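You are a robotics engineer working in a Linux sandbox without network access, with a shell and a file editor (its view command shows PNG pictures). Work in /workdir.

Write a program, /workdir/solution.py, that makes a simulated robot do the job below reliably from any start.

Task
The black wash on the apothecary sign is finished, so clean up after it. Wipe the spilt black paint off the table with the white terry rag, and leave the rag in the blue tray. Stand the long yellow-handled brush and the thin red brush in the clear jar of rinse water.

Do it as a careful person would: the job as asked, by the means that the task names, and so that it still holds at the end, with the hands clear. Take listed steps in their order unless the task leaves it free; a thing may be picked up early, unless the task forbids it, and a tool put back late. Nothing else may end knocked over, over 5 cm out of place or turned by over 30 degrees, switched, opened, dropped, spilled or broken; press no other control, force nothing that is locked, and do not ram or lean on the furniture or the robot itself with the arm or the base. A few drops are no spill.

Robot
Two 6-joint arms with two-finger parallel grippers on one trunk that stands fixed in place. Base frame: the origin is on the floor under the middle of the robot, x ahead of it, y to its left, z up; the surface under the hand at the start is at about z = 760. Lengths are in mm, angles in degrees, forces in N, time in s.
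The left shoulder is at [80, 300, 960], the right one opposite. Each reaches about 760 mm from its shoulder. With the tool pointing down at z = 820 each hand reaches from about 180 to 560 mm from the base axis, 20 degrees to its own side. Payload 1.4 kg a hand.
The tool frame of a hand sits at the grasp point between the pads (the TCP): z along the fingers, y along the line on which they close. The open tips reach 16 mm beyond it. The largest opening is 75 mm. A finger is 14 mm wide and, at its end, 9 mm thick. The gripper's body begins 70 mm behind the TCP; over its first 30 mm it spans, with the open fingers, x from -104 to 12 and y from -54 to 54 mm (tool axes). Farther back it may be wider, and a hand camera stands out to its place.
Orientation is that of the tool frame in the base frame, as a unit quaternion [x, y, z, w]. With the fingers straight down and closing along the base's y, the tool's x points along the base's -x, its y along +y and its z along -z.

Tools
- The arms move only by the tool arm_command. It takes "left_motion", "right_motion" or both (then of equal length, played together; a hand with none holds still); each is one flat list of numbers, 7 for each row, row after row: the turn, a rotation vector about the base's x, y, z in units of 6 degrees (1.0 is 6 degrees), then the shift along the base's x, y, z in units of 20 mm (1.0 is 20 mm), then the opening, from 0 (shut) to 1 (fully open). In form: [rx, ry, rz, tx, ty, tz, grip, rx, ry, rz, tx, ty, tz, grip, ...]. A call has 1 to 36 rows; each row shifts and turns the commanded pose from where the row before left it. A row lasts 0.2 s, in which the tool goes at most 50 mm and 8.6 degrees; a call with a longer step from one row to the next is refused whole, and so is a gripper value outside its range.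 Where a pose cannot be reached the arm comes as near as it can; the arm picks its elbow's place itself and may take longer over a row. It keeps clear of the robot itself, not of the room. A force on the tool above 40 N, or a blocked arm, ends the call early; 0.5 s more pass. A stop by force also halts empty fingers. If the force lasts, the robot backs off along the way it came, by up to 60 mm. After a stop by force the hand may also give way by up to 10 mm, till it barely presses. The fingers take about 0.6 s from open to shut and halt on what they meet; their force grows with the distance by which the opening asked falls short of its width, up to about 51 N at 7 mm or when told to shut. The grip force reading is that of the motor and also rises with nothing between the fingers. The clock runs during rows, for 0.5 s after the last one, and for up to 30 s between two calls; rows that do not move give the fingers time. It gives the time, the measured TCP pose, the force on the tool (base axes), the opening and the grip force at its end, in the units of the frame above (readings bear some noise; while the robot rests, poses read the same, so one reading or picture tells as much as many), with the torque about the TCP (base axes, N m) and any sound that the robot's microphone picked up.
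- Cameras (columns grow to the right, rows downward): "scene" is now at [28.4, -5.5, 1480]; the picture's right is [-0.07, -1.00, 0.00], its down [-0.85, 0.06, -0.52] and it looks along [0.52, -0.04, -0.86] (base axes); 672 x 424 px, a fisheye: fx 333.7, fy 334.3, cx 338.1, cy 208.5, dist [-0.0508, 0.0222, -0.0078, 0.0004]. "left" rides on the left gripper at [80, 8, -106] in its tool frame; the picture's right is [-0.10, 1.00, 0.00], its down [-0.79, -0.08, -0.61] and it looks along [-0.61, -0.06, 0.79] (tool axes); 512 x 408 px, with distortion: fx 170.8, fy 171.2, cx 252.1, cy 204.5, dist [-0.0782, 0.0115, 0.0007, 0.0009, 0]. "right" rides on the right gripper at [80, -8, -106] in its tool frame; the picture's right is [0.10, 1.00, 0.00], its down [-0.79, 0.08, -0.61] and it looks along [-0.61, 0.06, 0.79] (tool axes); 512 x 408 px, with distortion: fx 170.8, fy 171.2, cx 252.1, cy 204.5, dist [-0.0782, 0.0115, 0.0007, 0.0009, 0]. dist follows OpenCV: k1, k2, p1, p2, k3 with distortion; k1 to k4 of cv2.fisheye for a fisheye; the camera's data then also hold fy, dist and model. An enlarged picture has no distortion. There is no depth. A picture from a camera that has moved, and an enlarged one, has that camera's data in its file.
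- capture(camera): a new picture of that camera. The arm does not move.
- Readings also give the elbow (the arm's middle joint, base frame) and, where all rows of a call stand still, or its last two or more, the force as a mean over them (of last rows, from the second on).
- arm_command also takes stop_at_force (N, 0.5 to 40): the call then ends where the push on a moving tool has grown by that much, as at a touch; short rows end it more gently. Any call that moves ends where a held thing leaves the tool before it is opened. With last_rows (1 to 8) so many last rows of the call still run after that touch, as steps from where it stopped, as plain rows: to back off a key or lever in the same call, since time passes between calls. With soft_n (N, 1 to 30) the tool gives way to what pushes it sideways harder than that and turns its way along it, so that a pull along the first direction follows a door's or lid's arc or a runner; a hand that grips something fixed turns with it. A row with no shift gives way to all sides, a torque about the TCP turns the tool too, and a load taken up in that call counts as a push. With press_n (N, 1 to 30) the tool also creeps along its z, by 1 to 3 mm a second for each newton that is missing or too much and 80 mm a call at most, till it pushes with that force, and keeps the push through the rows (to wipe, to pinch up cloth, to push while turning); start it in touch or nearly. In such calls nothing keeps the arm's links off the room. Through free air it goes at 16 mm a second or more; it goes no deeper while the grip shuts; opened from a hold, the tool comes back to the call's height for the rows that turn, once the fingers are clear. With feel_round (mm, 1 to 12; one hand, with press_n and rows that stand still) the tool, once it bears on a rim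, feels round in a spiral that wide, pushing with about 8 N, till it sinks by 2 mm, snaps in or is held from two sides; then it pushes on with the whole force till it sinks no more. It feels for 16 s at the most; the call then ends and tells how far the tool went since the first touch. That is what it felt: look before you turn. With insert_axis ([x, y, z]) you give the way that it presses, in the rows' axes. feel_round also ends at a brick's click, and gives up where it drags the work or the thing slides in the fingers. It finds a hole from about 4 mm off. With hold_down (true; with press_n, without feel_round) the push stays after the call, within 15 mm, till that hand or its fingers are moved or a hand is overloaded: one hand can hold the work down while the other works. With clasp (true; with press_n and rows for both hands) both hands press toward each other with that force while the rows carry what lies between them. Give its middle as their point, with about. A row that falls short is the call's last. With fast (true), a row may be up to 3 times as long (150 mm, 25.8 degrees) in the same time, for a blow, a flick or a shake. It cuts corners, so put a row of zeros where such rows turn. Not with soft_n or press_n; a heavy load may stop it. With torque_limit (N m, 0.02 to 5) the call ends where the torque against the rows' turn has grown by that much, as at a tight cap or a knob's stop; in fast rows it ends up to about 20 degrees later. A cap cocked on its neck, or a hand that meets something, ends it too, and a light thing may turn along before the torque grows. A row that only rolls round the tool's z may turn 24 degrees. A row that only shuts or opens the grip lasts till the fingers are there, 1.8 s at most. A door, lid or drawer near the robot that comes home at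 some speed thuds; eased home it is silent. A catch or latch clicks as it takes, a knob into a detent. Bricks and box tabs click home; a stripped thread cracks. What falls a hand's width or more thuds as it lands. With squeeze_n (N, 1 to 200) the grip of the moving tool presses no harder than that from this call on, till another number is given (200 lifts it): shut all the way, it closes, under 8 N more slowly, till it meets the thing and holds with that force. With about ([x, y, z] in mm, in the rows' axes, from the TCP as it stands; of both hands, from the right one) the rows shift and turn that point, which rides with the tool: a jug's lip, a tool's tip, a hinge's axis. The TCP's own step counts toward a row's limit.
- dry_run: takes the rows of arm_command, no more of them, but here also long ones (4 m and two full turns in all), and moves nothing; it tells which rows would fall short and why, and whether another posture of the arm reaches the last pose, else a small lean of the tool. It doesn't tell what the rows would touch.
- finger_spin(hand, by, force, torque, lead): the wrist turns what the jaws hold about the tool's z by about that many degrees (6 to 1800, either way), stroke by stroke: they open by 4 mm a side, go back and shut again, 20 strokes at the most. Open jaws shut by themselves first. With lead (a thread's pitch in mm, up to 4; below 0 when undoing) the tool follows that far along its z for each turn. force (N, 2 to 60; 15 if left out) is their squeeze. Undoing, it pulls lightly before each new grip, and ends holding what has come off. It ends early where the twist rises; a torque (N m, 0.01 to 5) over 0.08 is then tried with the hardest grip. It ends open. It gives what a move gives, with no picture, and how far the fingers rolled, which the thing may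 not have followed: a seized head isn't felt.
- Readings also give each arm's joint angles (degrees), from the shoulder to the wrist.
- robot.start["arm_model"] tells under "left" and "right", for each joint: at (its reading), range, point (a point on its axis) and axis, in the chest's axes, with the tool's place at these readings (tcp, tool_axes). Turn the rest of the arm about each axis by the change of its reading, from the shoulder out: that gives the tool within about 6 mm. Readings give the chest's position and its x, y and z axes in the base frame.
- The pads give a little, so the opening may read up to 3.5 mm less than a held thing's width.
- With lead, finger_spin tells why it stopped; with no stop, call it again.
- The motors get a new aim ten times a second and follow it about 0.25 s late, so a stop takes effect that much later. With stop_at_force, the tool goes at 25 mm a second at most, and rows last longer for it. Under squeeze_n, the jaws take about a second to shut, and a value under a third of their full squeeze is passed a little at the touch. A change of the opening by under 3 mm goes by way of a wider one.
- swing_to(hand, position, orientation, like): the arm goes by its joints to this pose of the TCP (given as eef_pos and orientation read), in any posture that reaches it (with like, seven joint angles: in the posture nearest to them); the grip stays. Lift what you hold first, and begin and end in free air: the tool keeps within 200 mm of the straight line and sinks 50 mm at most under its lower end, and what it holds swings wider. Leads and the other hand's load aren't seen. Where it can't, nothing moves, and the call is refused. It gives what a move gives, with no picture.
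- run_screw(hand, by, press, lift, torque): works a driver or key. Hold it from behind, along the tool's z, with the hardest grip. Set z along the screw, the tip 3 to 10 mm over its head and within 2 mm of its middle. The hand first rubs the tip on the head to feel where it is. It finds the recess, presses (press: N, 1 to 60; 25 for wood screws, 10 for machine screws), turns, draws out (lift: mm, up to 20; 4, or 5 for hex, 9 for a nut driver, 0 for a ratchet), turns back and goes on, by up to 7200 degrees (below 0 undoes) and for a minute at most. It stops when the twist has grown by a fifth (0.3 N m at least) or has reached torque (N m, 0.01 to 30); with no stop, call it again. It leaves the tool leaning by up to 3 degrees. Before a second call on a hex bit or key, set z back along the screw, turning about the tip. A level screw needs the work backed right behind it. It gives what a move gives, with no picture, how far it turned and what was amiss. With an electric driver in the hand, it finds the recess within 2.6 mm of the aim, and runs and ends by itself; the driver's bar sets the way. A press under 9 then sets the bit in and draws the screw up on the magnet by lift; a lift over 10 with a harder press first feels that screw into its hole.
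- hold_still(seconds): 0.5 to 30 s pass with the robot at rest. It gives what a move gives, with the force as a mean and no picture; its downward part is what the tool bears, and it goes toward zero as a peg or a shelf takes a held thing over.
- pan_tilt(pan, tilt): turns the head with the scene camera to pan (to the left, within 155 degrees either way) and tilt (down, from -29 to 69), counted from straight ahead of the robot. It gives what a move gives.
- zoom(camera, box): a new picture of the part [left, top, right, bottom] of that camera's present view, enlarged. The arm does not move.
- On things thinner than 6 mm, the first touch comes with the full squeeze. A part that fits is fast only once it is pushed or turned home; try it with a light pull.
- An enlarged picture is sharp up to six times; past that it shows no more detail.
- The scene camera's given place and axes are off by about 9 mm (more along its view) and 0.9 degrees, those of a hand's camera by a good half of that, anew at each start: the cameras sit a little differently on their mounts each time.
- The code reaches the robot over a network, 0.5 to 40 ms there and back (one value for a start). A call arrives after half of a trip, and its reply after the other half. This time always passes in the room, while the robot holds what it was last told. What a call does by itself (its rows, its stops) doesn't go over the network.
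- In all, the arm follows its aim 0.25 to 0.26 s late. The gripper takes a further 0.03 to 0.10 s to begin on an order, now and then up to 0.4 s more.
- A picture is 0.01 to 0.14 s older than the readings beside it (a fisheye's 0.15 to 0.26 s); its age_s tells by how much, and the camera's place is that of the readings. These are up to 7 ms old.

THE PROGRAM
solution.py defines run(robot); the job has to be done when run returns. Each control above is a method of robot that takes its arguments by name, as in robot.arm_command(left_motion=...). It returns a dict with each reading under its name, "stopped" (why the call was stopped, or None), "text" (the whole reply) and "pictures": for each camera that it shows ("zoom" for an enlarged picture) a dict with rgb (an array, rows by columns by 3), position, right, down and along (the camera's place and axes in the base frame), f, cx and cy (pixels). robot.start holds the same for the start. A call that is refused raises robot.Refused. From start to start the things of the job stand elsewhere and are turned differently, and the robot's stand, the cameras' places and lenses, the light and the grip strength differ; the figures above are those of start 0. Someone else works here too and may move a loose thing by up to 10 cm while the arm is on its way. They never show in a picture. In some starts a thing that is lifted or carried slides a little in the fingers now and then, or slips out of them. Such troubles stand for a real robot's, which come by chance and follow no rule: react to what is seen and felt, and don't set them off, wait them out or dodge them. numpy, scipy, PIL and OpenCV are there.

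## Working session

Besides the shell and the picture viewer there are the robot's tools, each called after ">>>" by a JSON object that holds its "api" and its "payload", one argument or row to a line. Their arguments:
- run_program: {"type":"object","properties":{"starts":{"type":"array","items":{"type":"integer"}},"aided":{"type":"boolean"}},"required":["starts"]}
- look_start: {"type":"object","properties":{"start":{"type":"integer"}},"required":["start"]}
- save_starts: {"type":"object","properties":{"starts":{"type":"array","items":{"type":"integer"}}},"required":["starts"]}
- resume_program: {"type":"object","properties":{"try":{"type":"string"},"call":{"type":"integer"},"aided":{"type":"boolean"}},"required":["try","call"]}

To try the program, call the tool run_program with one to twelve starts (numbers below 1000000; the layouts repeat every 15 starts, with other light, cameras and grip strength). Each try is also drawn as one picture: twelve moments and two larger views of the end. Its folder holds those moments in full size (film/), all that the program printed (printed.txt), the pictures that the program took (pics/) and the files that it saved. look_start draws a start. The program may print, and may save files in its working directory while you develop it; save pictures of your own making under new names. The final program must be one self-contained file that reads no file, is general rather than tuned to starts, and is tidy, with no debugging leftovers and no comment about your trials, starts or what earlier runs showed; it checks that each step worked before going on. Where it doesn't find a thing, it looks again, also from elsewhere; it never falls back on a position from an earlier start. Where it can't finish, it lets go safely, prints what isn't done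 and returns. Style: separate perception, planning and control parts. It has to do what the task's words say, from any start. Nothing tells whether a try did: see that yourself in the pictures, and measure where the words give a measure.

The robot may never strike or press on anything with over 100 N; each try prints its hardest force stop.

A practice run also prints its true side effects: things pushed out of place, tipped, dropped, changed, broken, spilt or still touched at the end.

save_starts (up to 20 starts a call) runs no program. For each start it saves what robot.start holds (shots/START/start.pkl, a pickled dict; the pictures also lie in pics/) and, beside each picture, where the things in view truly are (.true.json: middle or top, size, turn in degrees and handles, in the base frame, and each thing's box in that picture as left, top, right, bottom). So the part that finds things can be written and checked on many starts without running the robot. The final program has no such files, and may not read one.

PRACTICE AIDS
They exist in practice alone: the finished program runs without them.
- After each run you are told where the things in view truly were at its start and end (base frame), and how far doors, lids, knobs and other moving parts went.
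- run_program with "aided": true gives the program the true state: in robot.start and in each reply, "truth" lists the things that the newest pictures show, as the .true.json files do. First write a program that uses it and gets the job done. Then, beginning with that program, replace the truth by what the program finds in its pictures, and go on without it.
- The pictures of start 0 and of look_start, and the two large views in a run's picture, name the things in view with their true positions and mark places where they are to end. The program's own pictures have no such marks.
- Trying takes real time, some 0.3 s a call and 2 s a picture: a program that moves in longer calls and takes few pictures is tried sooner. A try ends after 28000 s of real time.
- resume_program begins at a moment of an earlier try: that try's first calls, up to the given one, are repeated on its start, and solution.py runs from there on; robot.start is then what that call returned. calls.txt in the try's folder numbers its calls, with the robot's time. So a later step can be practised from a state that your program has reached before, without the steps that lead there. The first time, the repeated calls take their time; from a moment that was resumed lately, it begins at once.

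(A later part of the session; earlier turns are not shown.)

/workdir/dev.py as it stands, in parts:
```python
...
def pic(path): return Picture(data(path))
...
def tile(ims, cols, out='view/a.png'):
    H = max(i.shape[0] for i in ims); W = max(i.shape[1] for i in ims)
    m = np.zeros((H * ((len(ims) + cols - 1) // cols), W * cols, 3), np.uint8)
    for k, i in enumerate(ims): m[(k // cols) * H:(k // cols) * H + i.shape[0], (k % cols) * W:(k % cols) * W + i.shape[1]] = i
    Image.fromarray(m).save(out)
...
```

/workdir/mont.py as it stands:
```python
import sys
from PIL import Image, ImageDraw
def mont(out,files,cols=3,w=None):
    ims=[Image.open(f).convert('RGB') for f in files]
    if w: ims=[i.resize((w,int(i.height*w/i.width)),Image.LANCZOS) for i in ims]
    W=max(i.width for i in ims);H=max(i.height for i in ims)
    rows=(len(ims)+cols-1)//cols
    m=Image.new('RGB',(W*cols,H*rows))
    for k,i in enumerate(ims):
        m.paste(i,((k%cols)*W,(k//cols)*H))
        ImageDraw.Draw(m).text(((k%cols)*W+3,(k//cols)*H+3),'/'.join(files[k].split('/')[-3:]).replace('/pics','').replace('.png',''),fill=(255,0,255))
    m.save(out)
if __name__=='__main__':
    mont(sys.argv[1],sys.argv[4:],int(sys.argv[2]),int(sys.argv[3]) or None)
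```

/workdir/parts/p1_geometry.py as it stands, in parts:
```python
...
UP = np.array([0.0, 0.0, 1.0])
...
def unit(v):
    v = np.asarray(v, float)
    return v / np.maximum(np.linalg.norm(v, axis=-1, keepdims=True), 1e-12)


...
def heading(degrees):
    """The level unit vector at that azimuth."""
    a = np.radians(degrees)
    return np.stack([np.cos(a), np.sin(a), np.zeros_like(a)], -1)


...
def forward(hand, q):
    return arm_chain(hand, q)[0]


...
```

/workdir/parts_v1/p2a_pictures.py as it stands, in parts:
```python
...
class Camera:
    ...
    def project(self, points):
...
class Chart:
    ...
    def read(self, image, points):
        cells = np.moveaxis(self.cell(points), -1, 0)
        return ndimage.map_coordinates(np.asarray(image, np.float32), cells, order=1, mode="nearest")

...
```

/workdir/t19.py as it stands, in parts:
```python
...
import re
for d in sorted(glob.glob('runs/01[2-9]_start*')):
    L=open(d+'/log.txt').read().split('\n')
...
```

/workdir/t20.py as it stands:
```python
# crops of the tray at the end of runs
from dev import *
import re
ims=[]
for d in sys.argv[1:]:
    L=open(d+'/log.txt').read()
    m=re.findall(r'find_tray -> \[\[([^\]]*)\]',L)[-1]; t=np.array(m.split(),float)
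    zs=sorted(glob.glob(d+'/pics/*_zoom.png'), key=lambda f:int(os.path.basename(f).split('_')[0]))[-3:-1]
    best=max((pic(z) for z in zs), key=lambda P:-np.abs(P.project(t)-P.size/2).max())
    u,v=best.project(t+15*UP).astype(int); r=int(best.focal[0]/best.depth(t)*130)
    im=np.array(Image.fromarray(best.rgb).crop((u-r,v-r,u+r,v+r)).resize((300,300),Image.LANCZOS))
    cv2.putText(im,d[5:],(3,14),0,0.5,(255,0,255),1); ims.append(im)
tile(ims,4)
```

>>> {"api": "run_program", "payload": {
  "starts": [15,23,16,17,19,20,21,22],
  "aided": true
}}

```text
start 15: the program ran to its end; ended at 216 s after 140 calls; force stops 0; side effects: none; picture: runs/015_start15/film.png
truly, at the start (base frame, mm): terry rag middle [607.0, 130.0, 769.0]; sorting tray top [278.0, -61.0, 762.0], turned -169.0 degrees; flat paint brush middle [538.0, -296.0, 767.0], turned 63.0 degrees; water jar middle [353.0, -240.0, 825.0], turned -42.0 degrees; detail brush middle [387.0, 251.0, 763.0], turned -78.0 degrees; tube cap middle [577.0, -325.0, 784.0], turned 92.0 degrees; pearl grey paint tube middle [660.0, -323.0, 773.0], turned 92.0 degrees; tube cap middle [498.0, 442.0, 784.0], turned 93.0 degrees; lamp black paint tube middle [581.0, 446.0, 773.0], turned 93.0 degrees; tube cap middle [503.0, 545.0, 784.0], turned 87.0 degrees; apothecary sign middle [686.0, -111.0, 766.0], turned -90.0 degrees; felt sheet middle [711.0, -117.0, 761.0]; antique gold paint tube middle [586.0, 540.0, 773.0], turned 87.0 degrees; dragonfly middle [800.0, -301.0, 762.0], turned -89.0 degrees; tube cap middle [493.0, 613.0, 784.0], turned 92.0 degrees; sorting tray middle [278.0, -61.0, 772.0], turned -166.0 degrees
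truly, at the end (base frame, mm): terry rag middle [348.0, -9.0, 785.0]; sorting tray top [295.0, -48.0, 762.0], turned -172.0 degrees; flat paint brush middle [392.0, -214.0, 905.0], turned -150.0 degrees; water jar middle [353.0, -240.0, 825.0], turned -42.0 degrees; detail brush middle [364.0, -264.0, 849.0], turned 105.0 degrees; tube cap middle [493.0, 613.0, 784.0], turned 92.0 degrees; tube cap middle [503.0, 545.0, 784.0], turned 87.0 degrees; tube cap middle [498.0, 700.0, 784.0], turned 90.0 degrees; tube cap middle [498.0, 442.0, 784.0], turned 93.0 degrees
All done.
clock 215.2 calls 140

start 23: the program ran to its end; ended at 183 s after 124 calls; force stops 0; side effects: none; picture: runs/015_start23/film.png
truly, at the start (base frame, mm): terry rag middle [657.0, 80.0, 769.0]; sorting tray top [334.0, -43.0, 762.0], turned -8.0 degrees; flat paint brush middle [588.0, -346.0, 767.0], turned 63.0 degrees; water jar middle [480.0, -260.0, 825.0], turned -90.0 degrees; detail brush middle [479.0, 218.0, 763.0], turned 138.0 degrees; tube cap middle [627.0, -375.0, 784.0], turned 92.0 degrees; lamp black paint tube middle [631.0, 396.0, 773.0], turned 93.0 degrees; tube cap middle [553.0, 495.0, 784.0], turned 87.0 degrees; sorting tray middle [334.0, -43.0, 772.0], turned -5.0 degrees; antique gold paint tube middle [636.0, 490.0, 773.0], turned 87.0 degrees; tube cap middle [543.0, 563.0, 784.0], turned 92.0 degrees; pearl grey paint tube middle [710.0, -373.0, 773.0], turned 92.0 degrees; copper paint tube middle [626.0, 567.0, 773.0], turned 92.0 degrees; apothecary sign middle [736.0, -161.0, 766.0], turned -90.0 degrees; tube cap middle [548.0, 650.0, 784.0], turned 90.0 degrees; felt sheet middle [761.0, -167.0, 761.0]
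truly, at the end (base frame, mm): terry rag middle [335.0, -30.0, 790.0]; sorting tray top [334.0, -43.0, 762.0], turned -8.0 degrees; flat paint brush middle [518.0, -232.0, 905.0], turned -145.0 degrees; water jar middle [480.0, -260.0, 825.0], turned -90.0 degrees; detail brush middle [502.0, -277.0, 850.0], turned 128.0 degrees
truly, parts that move: dryer dial turns from 0 (shut) to 120 (open) degrees: 0 at the start, 0 to 0 on the way, 0 at the end
All done.
clock 182.5 calls 124

start 16: the program ran to its end; ended at 173 s after 126 calls; force stops 0; side effects: none; picture: runs/015_start16/film.png
truly, at the start (base frame, mm): terry rag middle [657.0, 130.0, 769.0]; sorting tray top [346.0, -37.0, 762.0], turned 100.0 degrees; flat paint brush middle [588.0, -296.0, 767.0], turned 63.0 degrees; water jar middle [436.0, -308.0, 825.0], turned -92.0 degrees; detail brush middle [362.0, 163.0, 763.0], turned 148.0 degrees; tube cap middle [548.0, 442.0, 784.0], turned 93.0 degrees; lamp black paint tube middle [631.0, 446.0, 773.0], turned 93.0 degrees; sorting tray middle [346.0, -37.0, 772.0], turned 103.0 degrees; tube cap middle [553.0, 545.0, 784.0], turned 87.0 degrees; tube cap middle [627.0, -325.0, 784.0], turned 92.0 degrees; antique gold paint tube middle [636.0, 540.0, 773.0], turned 87.0 degrees; tube cap middle [543.0, 613.0, 784.0], turned 92.0 degrees; copper paint tube middle [626.0, 617.0, 773.0], turned 92.0 degrees; pearl grey paint tube middle [710.0, -323.0, 773.0], turned 92.0 degrees; paint palette middle [793.0, 162.0, 766.0], turned -90.0 degrees; tube cap middle [548.0, 700.0, 784.0], turned 90.0 degrees
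truly, at the end (base frame, mm): terry rag middle [318.0, -9.0, 786.0]; sorting tray top [346.0, -37.0, 762.0], turned 100.0 degrees; flat paint brush middle [484.0, -301.0, 909.0], turned 174.0 degrees; water jar middle [436.0, -308.0, 825.0], turned -92.0 degrees; detail brush middle [441.0, -310.0, 845.0], turned -158.0 degrees
truly, parts that move: dryer dial turns from 0 (shut) to 120 (open) degrees: 0 at the start, 0 to 0 on the way, 0 at the end
All done.
clock 172.8 calls 126

start 17: the program ran to its end; ended at 419 s after 326 calls; force stops 1, the hardest at 40 N; side effects: brush fine on the floor; brush fine was dropped, not set down; picture: runs/015_start17/film.png
truly, at the start (base frame, mm): terry rag middle [607.0, 130.0, 769.0]; sorting tray top [290.0, -84.0, 762.0], turned 86.0 degrees; flat paint brush middle [538.0, -296.0, 767.0], turned 63.0 degrees; water jar middle [430.0, -210.0, 825.0], turned -90.0 degrees; detail brush middle [333.0, 161.0, 763.0], turned -46.0 degrees; tube cap middle [498.0, 442.0, 784.0], turned 93.0 degrees; sorting tray middle [290.0, -84.0, 772.0], turned 89.0 degrees; lamp black paint tube middle [581.0, 446.0, 773.0], turned 93.0 degrees; tube cap middle [577.0, -325.0, 784.0], turned 92.0 degrees; tube cap middle [503.0, 545.0, 784.0], turned 87.0 degrees; antique gold paint tube middle [586.0, 540.0, 773.0], turned 87.0 degrees; tube cap middle [493.0, 613.0, 784.0], turned 92.0 degrees; pearl grey paint tube middle [660.0, -323.0, 773.0], turned 92.0 degrees; copper paint tube middle [576.0, 617.0, 773.0], turned 92.0 degrees; paint palette middle [743.0, 162.0, 766.0], turned -90.0 degrees; felt scrap middle [790.0, 287.0, 772.0]
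truly, at the end (base frame, mm): terry rag middle [300.0, -94.0, 781.0]; sorting tray top [290.0, -84.0, 762.0], turned 86.0 degrees; flat paint brush middle [476.0, -197.0, 906.0], turned -163.0 degrees; water jar middle [430.0, -210.0, 825.0], turned -90.0 degrees
Looking again: stopped in row 1 (left hand): the force on the tool passed its limit at 40 N (the readings are from after the stop); the commanded pose is now the measured one
Looking again: the red brush isn't to be seen
Looking again: the red brush isn't to be seen
Looking again: the red brush isn't to be seen
Looking again: the red brush isn't to be seen
Looking again: the red brush isn't to be seen
Looking again: the red brush isn't to be seen
Not done: stand the red brush in the jar.
clock 417.0 calls 326

start 19: the program ran to its end; ended at 257 s after 179 calls; force stops 0; side effects: none; picture: runs/015_start19/film.png
truly, at the start (base frame, mm): terry rag middle [607.0, 230.0, 769.0]; sorting tray top [293.0, -51.0, 762.0], turned -29.0 degrees; flat paint brush middle [538.0, -196.0, 767.0], turned 63.0 degrees; water jar middle [372.0, -231.0, 825.0], turned 63.0 degrees; detail brush middle [305.0, 203.0, 763.0], turned 88.0 degrees; tube cap middle [577.0, -225.0, 784.0], turned 92.0 degrees; pearl grey paint tube middle [660.0, -223.0, 773.0], turned 92.0 degrees; tube cap middle [498.0, 542.0, 784.0], turned 93.0 degrees; lamp black paint tube middle [581.0, 546.0, 773.0], turned 93.0 degrees; dragonfly middle [800.0, -201.0, 762.0], turned -89.0 degrees; sorting tray middle [293.0, -51.0, 772.0], turned -26.0 degrees; apothecary sign middle [686.0, -11.0, 766.0], turned -90.0 degrees; tube cap middle [503.0, 645.0, 784.0], turned 87.0 degrees; paint palette middle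 [743.0, 262.0, 766.0], turned -90.0 degrees; felt sheet middle [711.0, -17.0, 761.0]; antique gold paint tube middle [586.0, 640.0, 773.0], turned 87.0 degrees
truly, at the end (base frame, mm): terry rag middle [273.0, -73.0, 787.0]; flat paint brush middle [375.0, -185.0, 905.0], turned -100.0 degrees; water jar middle [372.0, -231.0, 825.0], turned 63.0 degrees; detail brush middle [399.0, -225.0, 850.0], turned -170.0 degrees
truly, parts that move: dryer dial turns from 0 (shut) to 120 (open) degrees: 0 at the start, 0 to 0 on the way, 0 at the end
Looking again: the red brush slipped out of the right hand
All done.
clock 257.0 calls 179

start 20: the program ran to its end; ended at 185 s after 132 calls; force stops 0; side effects: none; picture: runs/015_start20/film.png
truly, at the start (base frame, mm): terry rag middle [657.0, 80.0, 769.0]; sorting tray top [334.0, -65.0, 762.0], turned -13.0 degrees; flat paint brush middle [588.0, -346.0, 767.0], turned 63.0 degrees; water jar middle [390.0, -244.0, 825.0], turned -4.0 degrees; detail brush middle [485.0, 285.0, 763.0], turned -154.0 degrees; tube cap middle [548.0, 392.0, 784.0], turned 93.0 degrees; lamp black paint tube middle [631.0, 396.0, 773.0], turned 93.0 degrees; tube cap middle [553.0, 495.0, 784.0], turned 87.0 degrees; sorting tray middle [334.0, -65.0, 772.0], turned -10.0 degrees; tube cap middle [543.0, 563.0, 784.0], turned 92.0 degrees; antique gold paint tube middle [636.0, 490.0, 773.0], turned 87.0 degrees; tube cap middle [627.0, -375.0, 784.0], turned 92.0 degrees; copper paint tube middle [626.0, 567.0, 773.0], turned 92.0 degrees; tube cap middle [548.0, 650.0, 784.0], turned 90.0 degrees; pearl grey paint tube middle [710.0, -373.0, 773.0], turned 92.0 degrees; olive green paint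 tube middle [631.0, 650.0, 773.0], turned 90.0 degrees
truly, at the end (base frame, mm): terry rag middle [351.0, -36.0, 785.0]; sorting tray top [334.0, -65.0, 762.0], turned -13.0 degrees; flat paint brush middle [433.0, -226.0, 906.0], turned -146.0 degrees; water jar middle [390.0, -244.0, 825.0], turned -4.0 degrees; detail brush middle [385.0, -250.0, 840.0], turned 48.0 degrees
Looking again: the red brush has moved
All done.
clock 185.2 calls 132

start 21: the program ran to its end; ended at 172 s after 114 calls; force stops 0; side effects: none; picture: runs/015_start21/film.png
truly, at the start (base frame, mm): terry rag middle [607.0, 130.0, 769.0]; sorting tray top [250.0, -188.0, 762.0], turned -94.0 degrees; flat paint brush middle [538.0, -296.0, 767.0], turned 63.0 degrees; water jar middle [430.0, -210.0, 825.0], turned -90.0 degrees; detail brush middle [303.0, 241.0, 763.0], turned 50.0 degrees; sorting tray middle [250.0, -188.0, 772.0], turned -91.0 degrees; tube cap middle [498.0, 442.0, 784.0], turned 93.0 degrees; lamp black paint tube middle [581.0, 446.0, 773.0], turned 93.0 degrees; tube cap middle [503.0, 545.0, 784.0], turned 87.0 degrees; tube cap middle [577.0, -325.0, 784.0], turned 92.0 degrees; antique gold paint tube middle [586.0, 540.0, 773.0], turned 87.0 degrees; tube cap middle [493.0, 613.0, 784.0], turned 92.0 degrees; pearl grey paint tube middle [660.0, -323.0, 773.0], turned 92.0 degrees; copper paint tube middle [576.0, 617.0, 773.0], turned 92.0 degrees; paint palette middle [743.0, 162.0, 766.0], turned -90.0 degrees; felt scrap middle [790.0, 287.0, 772.0]
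truly, at the end (base frame, mm): terry rag middle [255.0, -190.0, 783.0]; sorting tray top [250.0, -188.0, 762.0], turned -94.0 degrees; flat paint brush middle [477.0, -218.0, 907.0], turned -177.0 degrees; water jar middle [430.0, -210.0, 825.0], turned -90.0 degrees; detail brush middle [425.0, -221.0, 841.0], turned 114.0 degrees; tube cap middle [493.0, 613.0, 784.0], turned 92.0 degrees; tube cap middle [503.0, 545.0, 784.0], turned 87.0 degrees; tube cap middle [498.0, 700.0, 784.0], turned 90.0 degrees
All done.
clock 171.4 calls 114

start 22: the program ran to its end; ended at 206 s after 140 calls; force stops 0; side effects: none; picture: runs/015_start22/film.png
truly, at the start (base frame, mm): terry rag middle [657.0, 80.0, 769.0]; sorting tray top [326.0, -97.0, 762.0], turned 176.0 degrees; flat paint brush middle [588.0, -346.0, 767.0], turned 63.0 degrees; water jar middle [371.0, -266.0, 825.0], turned 7.0 degrees; detail brush middle [495.0, 200.0, 763.0], turned 98.0 degrees; tube cap middle [627.0, -375.0, 784.0], turned 92.0 degrees; pearl grey paint tube middle [710.0, -373.0, 773.0], turned 92.0 degrees; lamp black paint tube middle [631.0, 396.0, 773.0], turned 93.0 degrees; tube cap middle [553.0, 495.0, 784.0], turned 87.0 degrees; sorting tray middle [326.0, -97.0, 772.0], turned 179.0 degrees; apothecary sign middle [736.0, -161.0, 766.0], turned -90.0 degrees; felt sheet middle [761.0, -167.0, 761.0]; antique gold paint tube middle [636.0, 490.0, 773.0], turned 87.0 degrees; tube cap middle [543.0, 563.0, 784.0], turned 92.0 degrees; copper paint tube middle [626.0, 567.0, 773.0], turned 92.0 degrees; dragonfly middle [850.0, -351.0, 762.0], turned -89.0 degrees
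truly, at the end (base frame, mm): terry rag middle [340.0, -98.0, 780.0]; sorting tray top [326.0, -97.0, 762.0], turned 176.0 degrees; flat paint brush middle [417.0, -277.0, 905.0], turned 171.0 degrees; water jar middle [373.0, -267.0, 825.0], turned 7.0 degrees; detail brush middle [387.0, -266.0, 841.0], turned -120.0 degrees
truly, parts that move: dryer dial turns from 0 (shut) to 120 (open) degrees: 0 at the start, 0 to 0 on the way, 0 at the end
Looking again: the fingers missed the red brush
All done.
clock 205.4 calls 140
```

```bash
cd /workdir && awk '/== put_in_jar red/{f=1} f{print} /== recover/{if(f){n++}} n==1&&/== survey/{exit}' runs/015_start17/log.txt | grep -v "truth terry\|truth flat" | cut -c1-230 | head -50; grep -m3 -n "truth detail" runs/015_start17/log.txt | cut -c1-200
```

```text
== put_in_jar red brush
    plan_brush red brush Stick(tip [397.9 103.1 763. ] dir [ 69.8 -71.6   0. ] az -46 scale 1.0 match 0.99) -> [Move(left cost 0.00 p [296.6 206.9 776. ] q [-25.   23.4 127.9  28.7   0.   20.7]), Move(left cost 2.88 p [362.4  87.5
== take_brush red brush Move(left cost 0.00 p [296.6 206.9 776. ] q [-25.   23.4 127.9  28.7   0.   20.7])
    plan_route -> array(3, 6)
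  #110 t=162 left travel at [297.6 209.  830.1] tipz 814.1 lag [ 1.   2.1 -0.9] [-0.1 -0.3 -0.1] w 33.7 F [0.7, 0.8, 2.5]
  #111 capture {'camera': 'scene'}
    has_moved -> False
    has_moved -> False
  #112 capture {'camera': 'left'}
    find_handle red brush Stick(tip [397.9 103.1 763. ] dir [ 69.8 -71.6   0. ] az -46 scale 1.0 match 0.99) -> [[296.8 207.  763. ], [ 0.7 -0.7  0. ]]
  #113 t=164 left glide at [299.1 207.9 797.3] tipz 781.3 lag [2.3 0.9 1.3] [-0.2 -0.5  0.5] w 33.7 F [1.0, 0.5, 2.1]
  #117 t=167 left lower at [294.8 207.8 778. ] tipz 762.0 lag [-1.1  1.7 10. ] [0.3 0.6 0.3] w 33.6 F [-2.7, 2.4, 10.0]
  #118 STOPPED stopped in row 1 (left hand): the force on the tool passed its limit at 40 N (the readings are from after the stop); the commanded pose is now the measured one
     text: stops so far: 1, the hardest at 40 N
     text: stopped in row 1 (left hand): the force on the tool passed its limit at 40 N (the readings are from after the stop); the commanded pose is now the measured one
     truth detail brush {'centre': [325.0, 153.0, 763.0], 'yaw': -46.0, 'tilt': 0, 'foot_top_z': [760.0, 766.0]}
  #118 t=168 left grip at [287.4 204.  777.9] tipz 761.9 lag [0. 0. 0.] [0. 0. 0.] w 11.6 F [-1.8, 0.0, -0.1]
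!! setback in take_brush stopped in row 1 (left hand): the force on the tool passed its limit at 40 N (the readings are from after the stop); the commanded pose is now the measured one
!! setback in put_in_jar stopped in row 1 (left hand): the force on the tool passed its limit at 40 N (the readings are from after the stop); the commanded pose is now the measured one
== recover
     text: stops so far: 1, the hardest at 40 N
     truth detail brush {'centre': [336.0, 156.0, 833.0], 'yaw': -46.0, 'tilt': 2, 'foot_top_z': [828.0, 838.0]}
  #119 t=170 left glide at [297.8 207.3 846.3] tipz 830.3 lag [ 1.   0.3 -4.7] [-0.1 -0.2  0.1] w 3.2 F [-0.7, -0.2, -3.0]
  #120 capture {'camera': 'scene'}
  #121 zoom {'camera': 'scene', 'box': [102, 92, 366, 356]}
  #122 zoom {'camera': 'scene', 'box': [310, 92, 573, 355]}
== locate_jar [., .]
    jar_guesses -> [[ 429. -204.  760.]]
  #123 zoom {'camera': 'scene', 'box': [370, 157, 479, 266]}
    fit_jar -> [ 434. -204.  760.]
== look_into_jar . [yellow brush, red brush]
    find_standing_brush yellow brush -> Stick(tip [ 386. -216.  765.] dir [-57.1 -13.3 -81. ] az -167 scale 1.0 match 1.00)
== survey
4:     truth detail brush {'centre': [333.0, 161.0, 763.0], 'yaw': -46.0, 'tilt': 0, 'foot_top_z': [760.0, 766.0]}
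240:     truth detail brush {'centre': [325.0, 153.0, 763.0], 'yaw': -46.0, 'tilt': 0, 'foot_top_z': [760.0, 766.0]}
246:     truth detail brush {'centre': [336.0, 156.0, 833.0], 'yaw': -46.0, 'tilt': 2, 'foot_top_z': [828.0, 838.0]}
```

View /workdir/runs/015_start17/film.png

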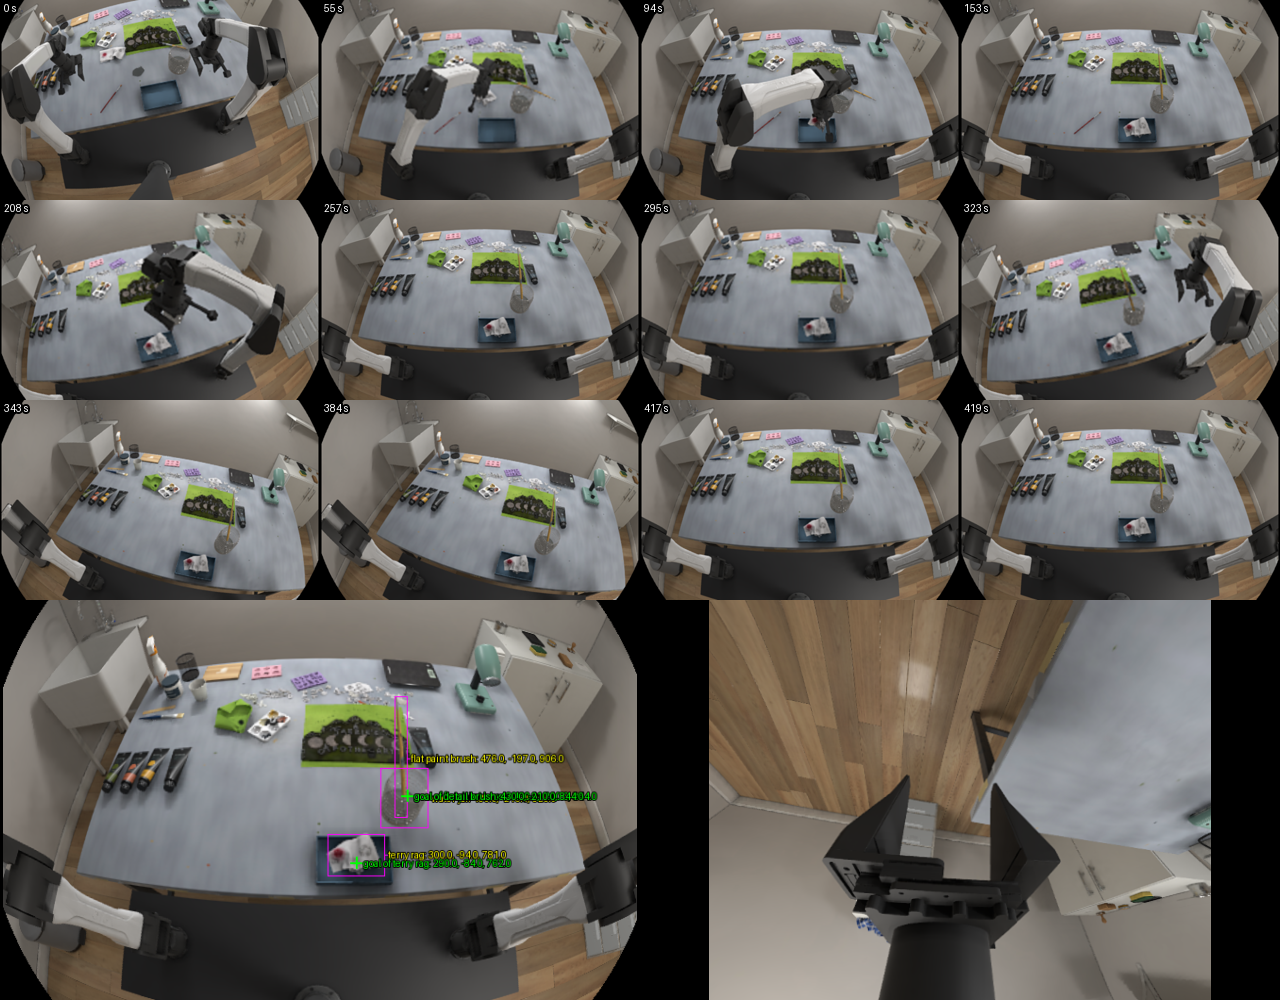

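```bash
cd /workdir && awk '/== put_in_jar red/{f=1} f{print} /slipped/{n++} n==3{exit}' runs/015_start19/log.txt | grep -v "truth terry\|truth flat\|has_moved\|capture\|plan_route\|zoom\|text:" | sed -E "s/ F \[.*//; s/Stick\(tip [^>]*->/->/" | cut -c1-200 | head -34; echo; r=015_start15; grep -E "find_rag|plan_pinch" runs/$r/log.txt | cut -c1-150;  awk '/== stow_rag/{f=1} f{print} /== survey/{if(f) exit}' runs/$r/log.txt | grep -vE "has_moved|capture|plan_route" | sed -E "s/'corners.*'top_z'/top/; s/ F \[.*//" | cut -c1-150; grep "find_tray\|truth sorting" runs/$r/log.txt | cut -c1-100; grep -h find_rag_shift runs/015*/log.txt | cut -c1-100;  grep -h "find_rag ->" runs/015*/log.txt
```

```text
== put_in_jar red brush
    plan_brush red brush -> [Move(right cost 0.08 p [295.3 137.2 775.8] q [ 62.4  62.2  55.9  52.8   4.2 -24.9]), Move(right cost 2.62 p [ 337.9 -522.1  775.8] q [-36.3  32.5 111.1  34.9   9.9 -81.2])
== take_brush red brush Move(right cost 0.08 p [295.3 137.2 775.8] q [ 62.4  62.2  55.9  52.8   4.2 -24.9])
  #100 t=160 right travel at [297.9 128.5 833.9] tipz 818.2 lag [3.  0.8 4. ] [ 1.2 -0.6 -0.4] w 34.0
    find_handle red brush -> [[303.  136.8 763. ], [0.1 1.  0. ]]
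  #103 t=162 right glide at [303.5 137.  800.7] tipz 785.0 lag [0.5 0.2 4.9] [ 0.5 -0.1  0.3] w 34.0
  #107 t=164 right lower at [303.1 137.3 780.1] tipz 764.3 lag [ 0.6  1.5 12.3] [ 0.6 -0.2  0.4] w 34.0
     truth detail brush {'centre': [301.0, 204.0, 763.0], 'yaw': 88.0, 'tilt': 17, 'foot_top_z': [759.0, 767.0]}
  #108 t=166 right grip at [302.7 138.1 779.5] tipz 763.8 lag [ 0.2  2.3 11.7] [0.9 0.  0.2] w 3.4
     truth detail brush {'centre': [298.0, 191.0, 818.0], 'yaw': 88.0, 'tilt': 17, 'foot_top_z': [808.0, 829.0]}
  #109 t=169 right glide at [300.6 125.2 840.5] tipz 824.7 lag [-1.9 -2.  -9.4] [-1.   0.9  0.2] w 3.4
== lay_down right Move(right cost 2.62 p [ 337.9 -522.1  775.8] q [-36.3  32.5 111.1  34.9   9.9 -81.2])
     truth detail brush {'centre': [393.0, -482.0, 819.0], 'yaw': 49.0, 'tilt': 18, 'foot_top_z': [797.0, 841.0]}
     truth detail brush {'centre': [376.0, -490.0, 815.0], 'yaw': 46.0, 'tilt': 19, 'foot_top_z': [794.0, 837.0]}
  #111 t=178 right travel at [ 339.3 -523.4  842.1] tipz 826.3 lag [ 1.4 -1.3 -3.7] [-0.1  0.4  0.1] w 3.4
     truth detail brush {'centre': [377.0, -491.0, 779.0], 'yaw': 46.0, 'tilt': 19, 'foot_top_z': [758.0, 800.0]}
  #113 t=179 right glide at [ 340.2 -524.9  804.9] tipz 789.1 lag [ 2.3 -2.8  4.1] [-0.5 -0.   0.3] w 3.4
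     truth detail brush {'centre': [379.0, -491.0, 775.0], 'yaw': 46.0, 'tilt': 17, 'foot_top_z': [758.0, 793.0]}
     truth detail brush {'centre': [378.0, -490.0, 771.0], 'yaw': 46.0, 'tilt': 16, 'foot_top_z': [758.0, 785.0]}
     truth detail brush {'centre': [378.0, -490.0, 767.0], 'yaw': 46.0, 'tilt': 15, 'foot_top_z': [759.0, 775.0]}
     truth detail brush {'centre': [378.0, -489.0, 764.0], 'yaw': 46.0, 'tilt': 15, 'foot_top_z': [760.0, 768.0]}
     truth detail brush {'centre': [378.0, -490.0, 763.0], 'yaw': 46.0, 'tilt': 15, 'foot_top_z': [759.0, 767.0]}
  #118 t=183 right lower at [ 340.4 -523.5  777.1] tipz 761.4 lag [ 8.5 -6.5 11.3] [-1.1 -1.8 -0.1] w 3.4
     truth detail brush {'centre': [378.0, -489.0, 763.0], 'yaw': 46.0, 'tilt': 0, 'foot_top_z': [760.0, 766.0]}
  #119 t=185 right let_go at [ 348.5 -530.7  778.4] tipz 762.7 lag [ 16.6 -13.7  12.6] [-2.8 -3.6 -0.2] w 33.4
  #120 t=187 right glide at [ 335.6 -520.3  838.9] tipz 823.1 lag [-2.3  1.8 -6.9] [ 0.6  1.1 -0.2] w 33.3
== survey
  #121 t=191 right travel at [  89.1 -605.6  943.4] tipz 927.5 lag [ 2.4 -0.3 -5.1] [ 0.9 -0.2  0.6] w 33.3
== locate_jar [., .]
    jar_guesses -> [[ 360. -240.  760.], [651.  78. 760.]]
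    fit_jar -> [ 363. -241.  760.]
== look_into_jar . [yellow brush, red brush]
    find_standing_brush yellow brush -> Stick(tip [ 345. -277.  765.] dir [ -7.4 -52.  -85.1] az -98 scale 1.0 match 0.94)
    find_standing_brush red brush -> None

    find_rag_at_tray -> None
    find_rag -> Patch([616.8 148.1 760. ] az 87 n 5579)
    plan_pinch -> Move(left cost 0.13 p [610.9 148.4 780.8] q [-15.9  72.4  35.7  50.4   4.8 -11.9])
    plan_pinch -> NO_MOVE
    find_rag_shift -> [  7.5 -27.    0. ]
    find_rag_at_tray -> Patch([360.5  -0.7 760. ] az -77 n 2539)
    find_rag_at_tray -> Patch([360.6  -0.6 760. ] az -78 n 2545)
    find_rag_at_tray -> Patch([360.7  -1.6 760. ] az -79 n 2483)
== stow_rag
    plan_stow -> Move(left cost 1.29 p [317.8 -32.6 807.9] q [-53.4  43.6  83.3  46.6  -2.7  22.2])
     truth terry rag {'centre': [330.0, -16.0, 866.0], top: 923.0}
  #57 t=109 left travel at [320.  -31.7 910.8] tipz 894.9 lag [2.2 0.9 2.9] [-0.4 -0.2  1. ] w 6.8
     truth terry rag {'centre': [336.0, -17.0, 819.0], top: 873.0}
  #59 t=111 left glide at [320.8 -34.8 859.9] tipz 844.0 lag [ 3.  -2.2  7. ] [-0.7 -0.5  0.9] w 6.8
     truth terry rag {'centre': [336.0, -15.0, 812.0], top: 863.0}
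     truth terry rag {'centre': [337.0, -15.0, 808.0], top: 858.0}
     truth terry rag {'centre': [337.0, -15.0, 804.0], top: 850.0}
     truth terry rag {'centre': [337.0, -15.0, 800.0], top: 843.0}
     truth terry rag {'centre': [337.0, -15.0, 797.0], top: 837.0}
     truth sorting tray {'centre': [278.0, -61.0, 772.0], 'yaw': -167.0, 'tilt': 0, 'foot_top_z': [760.0, 785.0]}
     truth terry rag {'centre': [337.0, -15.0, 793.0], top: 830.0}
     truth terry rag {'centre': [337.0, -16.0, 789.0], top: 822.0}
     truth sorting tray {'centre': [278.0, -61.0, 772.0], 'yaw': -166.0, 'tilt': 0, 'foot_top_z': [760.0, 785.0]}
  #66 t=116 left lower at [317.4 -32.2 809.2] tipz 793.3 lag [ 2.7 -1.6  5.3] [-0.7 -0.4  1. ] w 6.8
     truth terry rag {'centre': [351.0, -10.0, 784.0], top: 813.0}
     truth sorting tray {'centre': [295.0, -50.0, 772.0], 'yaw': -169.0, 'tilt': 0, 'foot_top_z': [760.0, 785.0]}
  #67 t=117 left let_go at [317.1 -32.5 808.6] tipz 792.7 lag [ 2.4 -1.9  4.7] [-0.6 -0.4  0.6] w 47.8
     truth terry rag {'centre': [348.0, -9.0, 785.0], top: 814.0}
     truth sorting tray {'centre': [295.0, -48.0, 772.0], 'yaw': -169.0, 'tilt': 0, 'foot_top_z': [760.0, 785.0]}
  #68 t=120 left glide at [318.7 -31.9 899.1] tipz 883.2 lag [ 0.9  0.7 -8.8] [ 0.6  0.4 -0.3] w 47.8
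== survey
     truth sorting tray {'centre': [278.0, -61.0, 772.0], 'yaw': -166.0, 'tilt': 0, 'foot_top_z': [7
    find_tray -> [[294.3 -47.9 760. ], [1.  0.2 0. ]]
     truth sorting tray {'centre': [278.0, -61.0, 772.0], 'yaw': -167.0, 'tilt': 0, 'foot_top_z': [7
     truth sorting tray {'centre': [278.0, -61.0, 772.0], 'yaw': -166.0, 'tilt': 0, 'foot_top_z': [7
     truth sorting tray {'centre': [295.0, -50.0, 772.0], 'yaw': -169.0, 'tilt': 0, 'foot_top_z': [7
     truth sorting tray {'centre': [295.0, -48.0, 772.0], 'yaw': -169.0, 'tilt': 0, 'foot_top_z': [7
    find_tray -> [[311.3 -35.1 760. ], [1.  0.2 0. ]]
    find_tray -> [[311.3 -35.6 760. ], [1.  0.2 0. ]]
    find_tray -> [[311.2 -35.4 760. ], [1.  0.2 0. ]]
    find_rag_shift -> [  7.5 -27.    0. ]
    find_rag_shift -> [22.5 -9.   0. ]
    find_rag_shift -> [-21.   3.   0.]
    find_rag_shift -> [-10.5  12.    0. ]
    find_rag_shift -> [  4.5 -19.5   0. ]
    find_rag_shift -> [15.   1.5  0. ]
    find_rag_shift -> [-1.5  7.5  0. ]
    find_rag_shift -> [-9. -6.  0.]
    find_rag -> Patch([616.8 148.1 760. ] az 87 n 5579)
    find_rag -> Patch([661.3 139.8 760. ] az 85 n 5884)
    find_rag -> Patch([611.6 140.2 760. ] az 86 n 5626)
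    find_rag -> Patch([603.7 221.3 760. ] az 85 n 5726)
    find_rag -> Patch([663.9  93.8 760. ] az 86 n 5818)
    find_rag -> Patch([596.2 122.7 760. ] az 87 n 5271)
    find_rag -> Patch([666.4  64.2 760. ] az 86 n 5603)
    find_rag -> Patch([675.5  87.8 760. ] az 86 n 5918)
```

```bash
cd /workdir && python3 t20.py runs/015_start{15,16,19,20} && cp view/a.png view/b.png && python3 mont.py view/a.png 4 300 $(for s in 15 16 19 20; do ls runs/015_start$s/pics/*_left.png | sed -n 2p; done) && python3 mont.py view/c.png 1 0 view/a.png view/b.png
```

```text
(no output)
```

View /workdir/view/c.png

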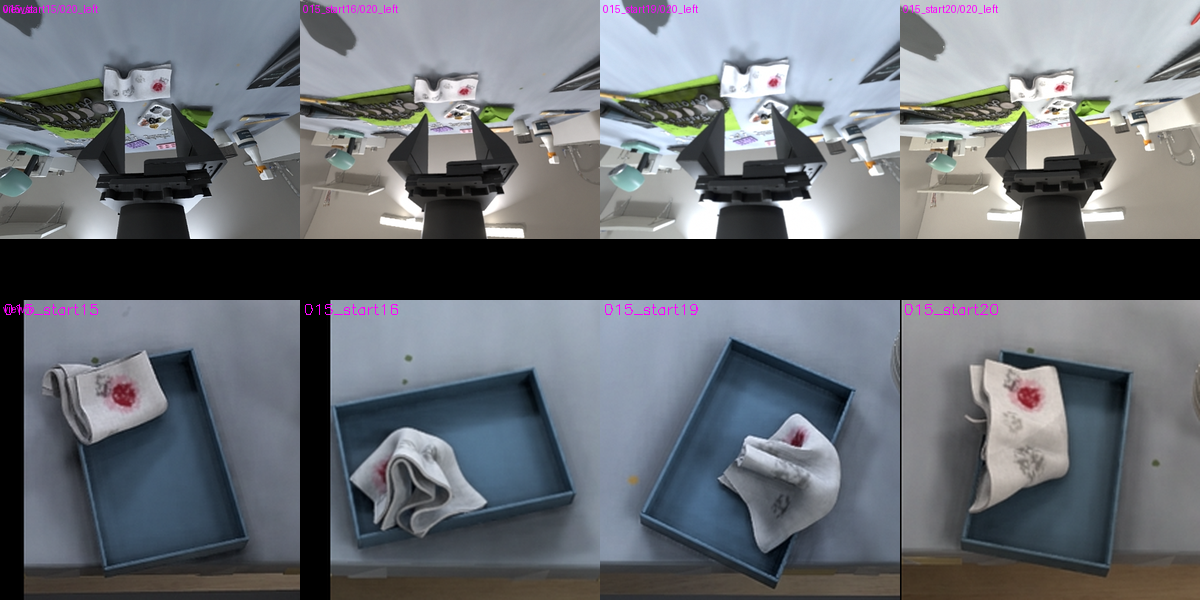

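```bash
cd /workdir && cat > t21.py <<'EOF'
from dev import *
import re
def vec(s): return np.array(s.replace(',',' ').split(),float)
np.set_printoptions(precision=0, suppress=True, formatter={'float':lambda x:'%4.0f'%x})
for d in sorted(glob.glob('runs/01[2-9]_start*')+glob.glob('runs/02*_start*')):
    rag=None; ph=0; out={}
    for l in open(d+'/log.txt'):
        m=re.search(r"truth terry rag \{'centre': \[([^\]]*)\]",l)
        if m:
            rag=vec(m.group(1)); out.setdefault('r0',rag)
        m=re.search(r"truth sorting tray \{'centre': \[([^\]]*)\], 'yaw': (\S+),",l)
        if m: tray=vec(m.group(1)); yaw=float(m.group(2))
        m=re.search(r'plan_(pinch|stow) -> Move\(left cost \S+ p \[([^\]]*)\] q \[([^\]]*)\]',l)
        if m: R=forward('left',vec(m.group(3))).R; ph=m.group(1); out[ph+'R']=R
        m=re.search(r'left (\w+) at \[([^\]]*)\]',l)
        if m and ph:
            p=vec(m.group(2))
            if ph=='pinch' and m.group(1)=='grip':
                out['pin']=(out['r0']-(p+16*R[:,2]))@np.array([unit(R[:,0]*[1,1,0]),R[:,1]]).T; out['w']=re.search(r' w (\S+)',l).group(1); ph=0
            elif ph=='stow' and m.group(1)=='travel': out['hang']=(rag-p)@R
            elif ph=='stow' and m.group(1)=='lower': out['low']=(rag-p)@R
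            elif ph=='stow' and m.group(1)=='let_go': out['rel']=(rag-p)@R; out['tray']=(rag-tray)@np.array([heading(yaw),heading(yaw+90)]).T; out['tcp']=(p-tray)@np.array([heading(yaw),heading(yaw+90)]).T; break
    if 'rel' in out:
        print(d[5:].ljust(12),'tilt %2.0f'%np.degrees(np.arccos(-out['pinchR'][2,2])),'pin',out['pin'],'w',out['w'],'hang',out['hang'],'low',out['low'][:2],'rel',out['rel'][:2],'| y.axis %.2f'%abs(out['stowR'][:,1]@heading(yaw)),'tcp',out['tcp'],'rag',out['tray'])
EOF
python3 t21.py
```

```text
012_start12  tilt 37 pin [  16   -3] w 7.9 hang [  17   11   44] low [  10    2] rel [  11   -3] | y.axis 0.99 tcp [   1    3] rag [   4    9]
012_start3   tilt  4 pin [  -7   -7] w 8.6 hang [  -6   -4   31] low [  -7   -2] rel [  -6    2] | y.axis 1.00 tcp [  -2   12] rag [  -0    6]
012_start7   tilt 37 pin [   9    1] w 8.6 hang [  20    5   35] low [  17    7] rel [  16    1] | y.axis 0.99 tcp [  -6   -1] rag [  -6  -10]
013_start0   tilt 22 pin [  10   -9] w 8.4 hang [  20   15   39] low [  15   23] rel [  14   28] | y.axis 0.99 tcp [ -10   -5] rag [ -36  -18]
013_start1   tilt 31 pin [  -6    1] w 8.6 hang [  -2    3   36] low [  -5    2] rel [  -5    2] | y.axis 1.00 tcp [   2   10] rag [   4    3]
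013_start2   tilt 22 pin [  13   -7] w 8.6 hang [  -8   14   33] low [ -10    5] rel [  -9    1] | y.axis 0.97 tcp [   5   -2] rag [   2    7]
013_start4   tilt 16 pin [   8    6] w 7.6 hang [  -9   -1   31] low [ -11    3] rel [  -8    1] | y.axis 1.00 tcp [   7   -6] rag [   8  -16]
013_start5   tilt 37 pin [  16   -5] w 8.1 hang [  21   -1   30] low [  17   -8] rel [  16   -9] | y.axis 1.00 tcp [   7    3] rag [  -2   13]
013_start6   tilt 25 pin [  17   -4] w 8.4 hang [  19    6   32] low [  17    7] rel [  14    9] | y.axis 0.50 tcp [  10   -2] rag [   4    5]
014_start1   tilt 31 pin [  -4    1] w 8.8 hang [  -1    2   36] low [  -3    0] rel [  -4   -4] | y.axis 1.00 tcp [   2   10] rag [  -1    3]
014_start11  tilt 31 pin [  -1   -3] w 8.3 hang [   3   -6   38] low [   6  -14] rel [   9  -19] | y.axis 0.96 tcp [   0   12] rag [  23    2]
014_start13  tilt 40 pin [   2   -7] w 6.5 hang [  13    5   42] low [  13    4] rel [  17    2] | y.axis 0.97 tcp [   7    9] rag [   6   -4]
014_start14  tilt 37 pin [   6   12] w 8.7 hang [  10   15   39] low [   5    9] rel [   5    1] | y.axis 1.00 tcp [ -11   -1] rag [ -10    1]
014_start8   tilt 40 pin [  30  -10] w 6.8 hang [  28    3   19] low [  25   11] rel [  30   16] | y.axis 1.00 tcp [  15    1] rag [  31   29]
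014_start9   tilt 25 pin [  19   -6] w 8.9 hang [  18   -3   36] low [  19    0] rel [  24    3] | y.axis 0.51 tcp [   1   -0] rag [  -3   -6]
015_start15  tilt 22 pin [  15  -18] w 6.8 hang [  18   14   43] low [  13   23] rel [  16   38] | y.axis 1.00 tcp [ -25  -13] rag [ -63  -29]
015_start16  tilt 34 pin [  11  -10] w 7.7 hang [  11    2   34] low [   9    8] rel [   7   13] | y.axis 1.00 tcp [  16   20] rag [  29   26]
015_start17  tilt 22 pin [  -6  -12] w 9.3 hang [   0  -19   35] low [  -4  -19] rel [  -5  -19] | y.axis 0.99 tcp [   7   -1] rag [ -11  -11]
015_start19  tilt 16 pin [  -4   -2] w 8.3 hang [ -18   -0   33] low [ -18   -3] rel [ -15   -7] | y.axis 1.00 tcp [  -1  -13] rag [  -7  -29]
015_start20  tilt 37 pin [  15  -12] w 7.6 hang [  18    1   29] low [  15    3] rel [  13   -1] | y.axis 0.99 tcp [  22   24] rag [  20   31]
015_start21  tilt 19 pin [  -6    9] w 7.4 hang [   1    8   35] low [   1    8] rel [  -3    9] | y.axis 0.50 tcp [ -11  -11] rag [   2    6]
015_start22  tilt 40 pin [  18   11] w 7.9 hang [  23    5   28] low [  17    5] rel [  16    6] | y.axis 0.99 tcp [  -8   11] rag [ -13    1]
015_start23  tilt 40 pin [  18   -1] w 8.7 hang [  18   -0   27] low [  16   -5] rel [  15  -11] | y.axis 1.00 tcp [   8    3] rag [  -2   16]
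```

```bash
cd /workdir && cat > t22.py <<'EOF'
from dev import *
import re
ims=[]
for d in sorted(glob.glob('runs/01[45]_start*'))[:12]:
    L=open(d+'/log.txt').read().split('\n')
    sc=sorted([f for f in glob.glob(d+'/pics/*_scene.png') if '/000_' not in f], key=lambda f:int(os.path.basename(f).split('_')[0]))
    k=-1; st=False
    for l in L:
        m=re.search(r'plan_stow -> Move\(left cost \S+ p \[([^\]]*)\]',l)
        if m: st=True; p=np.array(m.group(1).split(),float)
        if "capture {'camera': 'scene'}" in l:
            k+=1
            if st: break
    P=pic(sc[k]); u,v=P.project(p+50*UP).astype(int); r=75
    im=np.array(Image.fromarray(P.rgb).crop((u-r,v-r,u+r,v+r)).resize((300,300),Image.LANCZOS))
    cv2.putText(im,d[5:],(3,14),0,0.5,(255,0,255),1); ims.append(im)
tile(ims,4)
EOF
python3 t22.py
```

```text
(no output)
```

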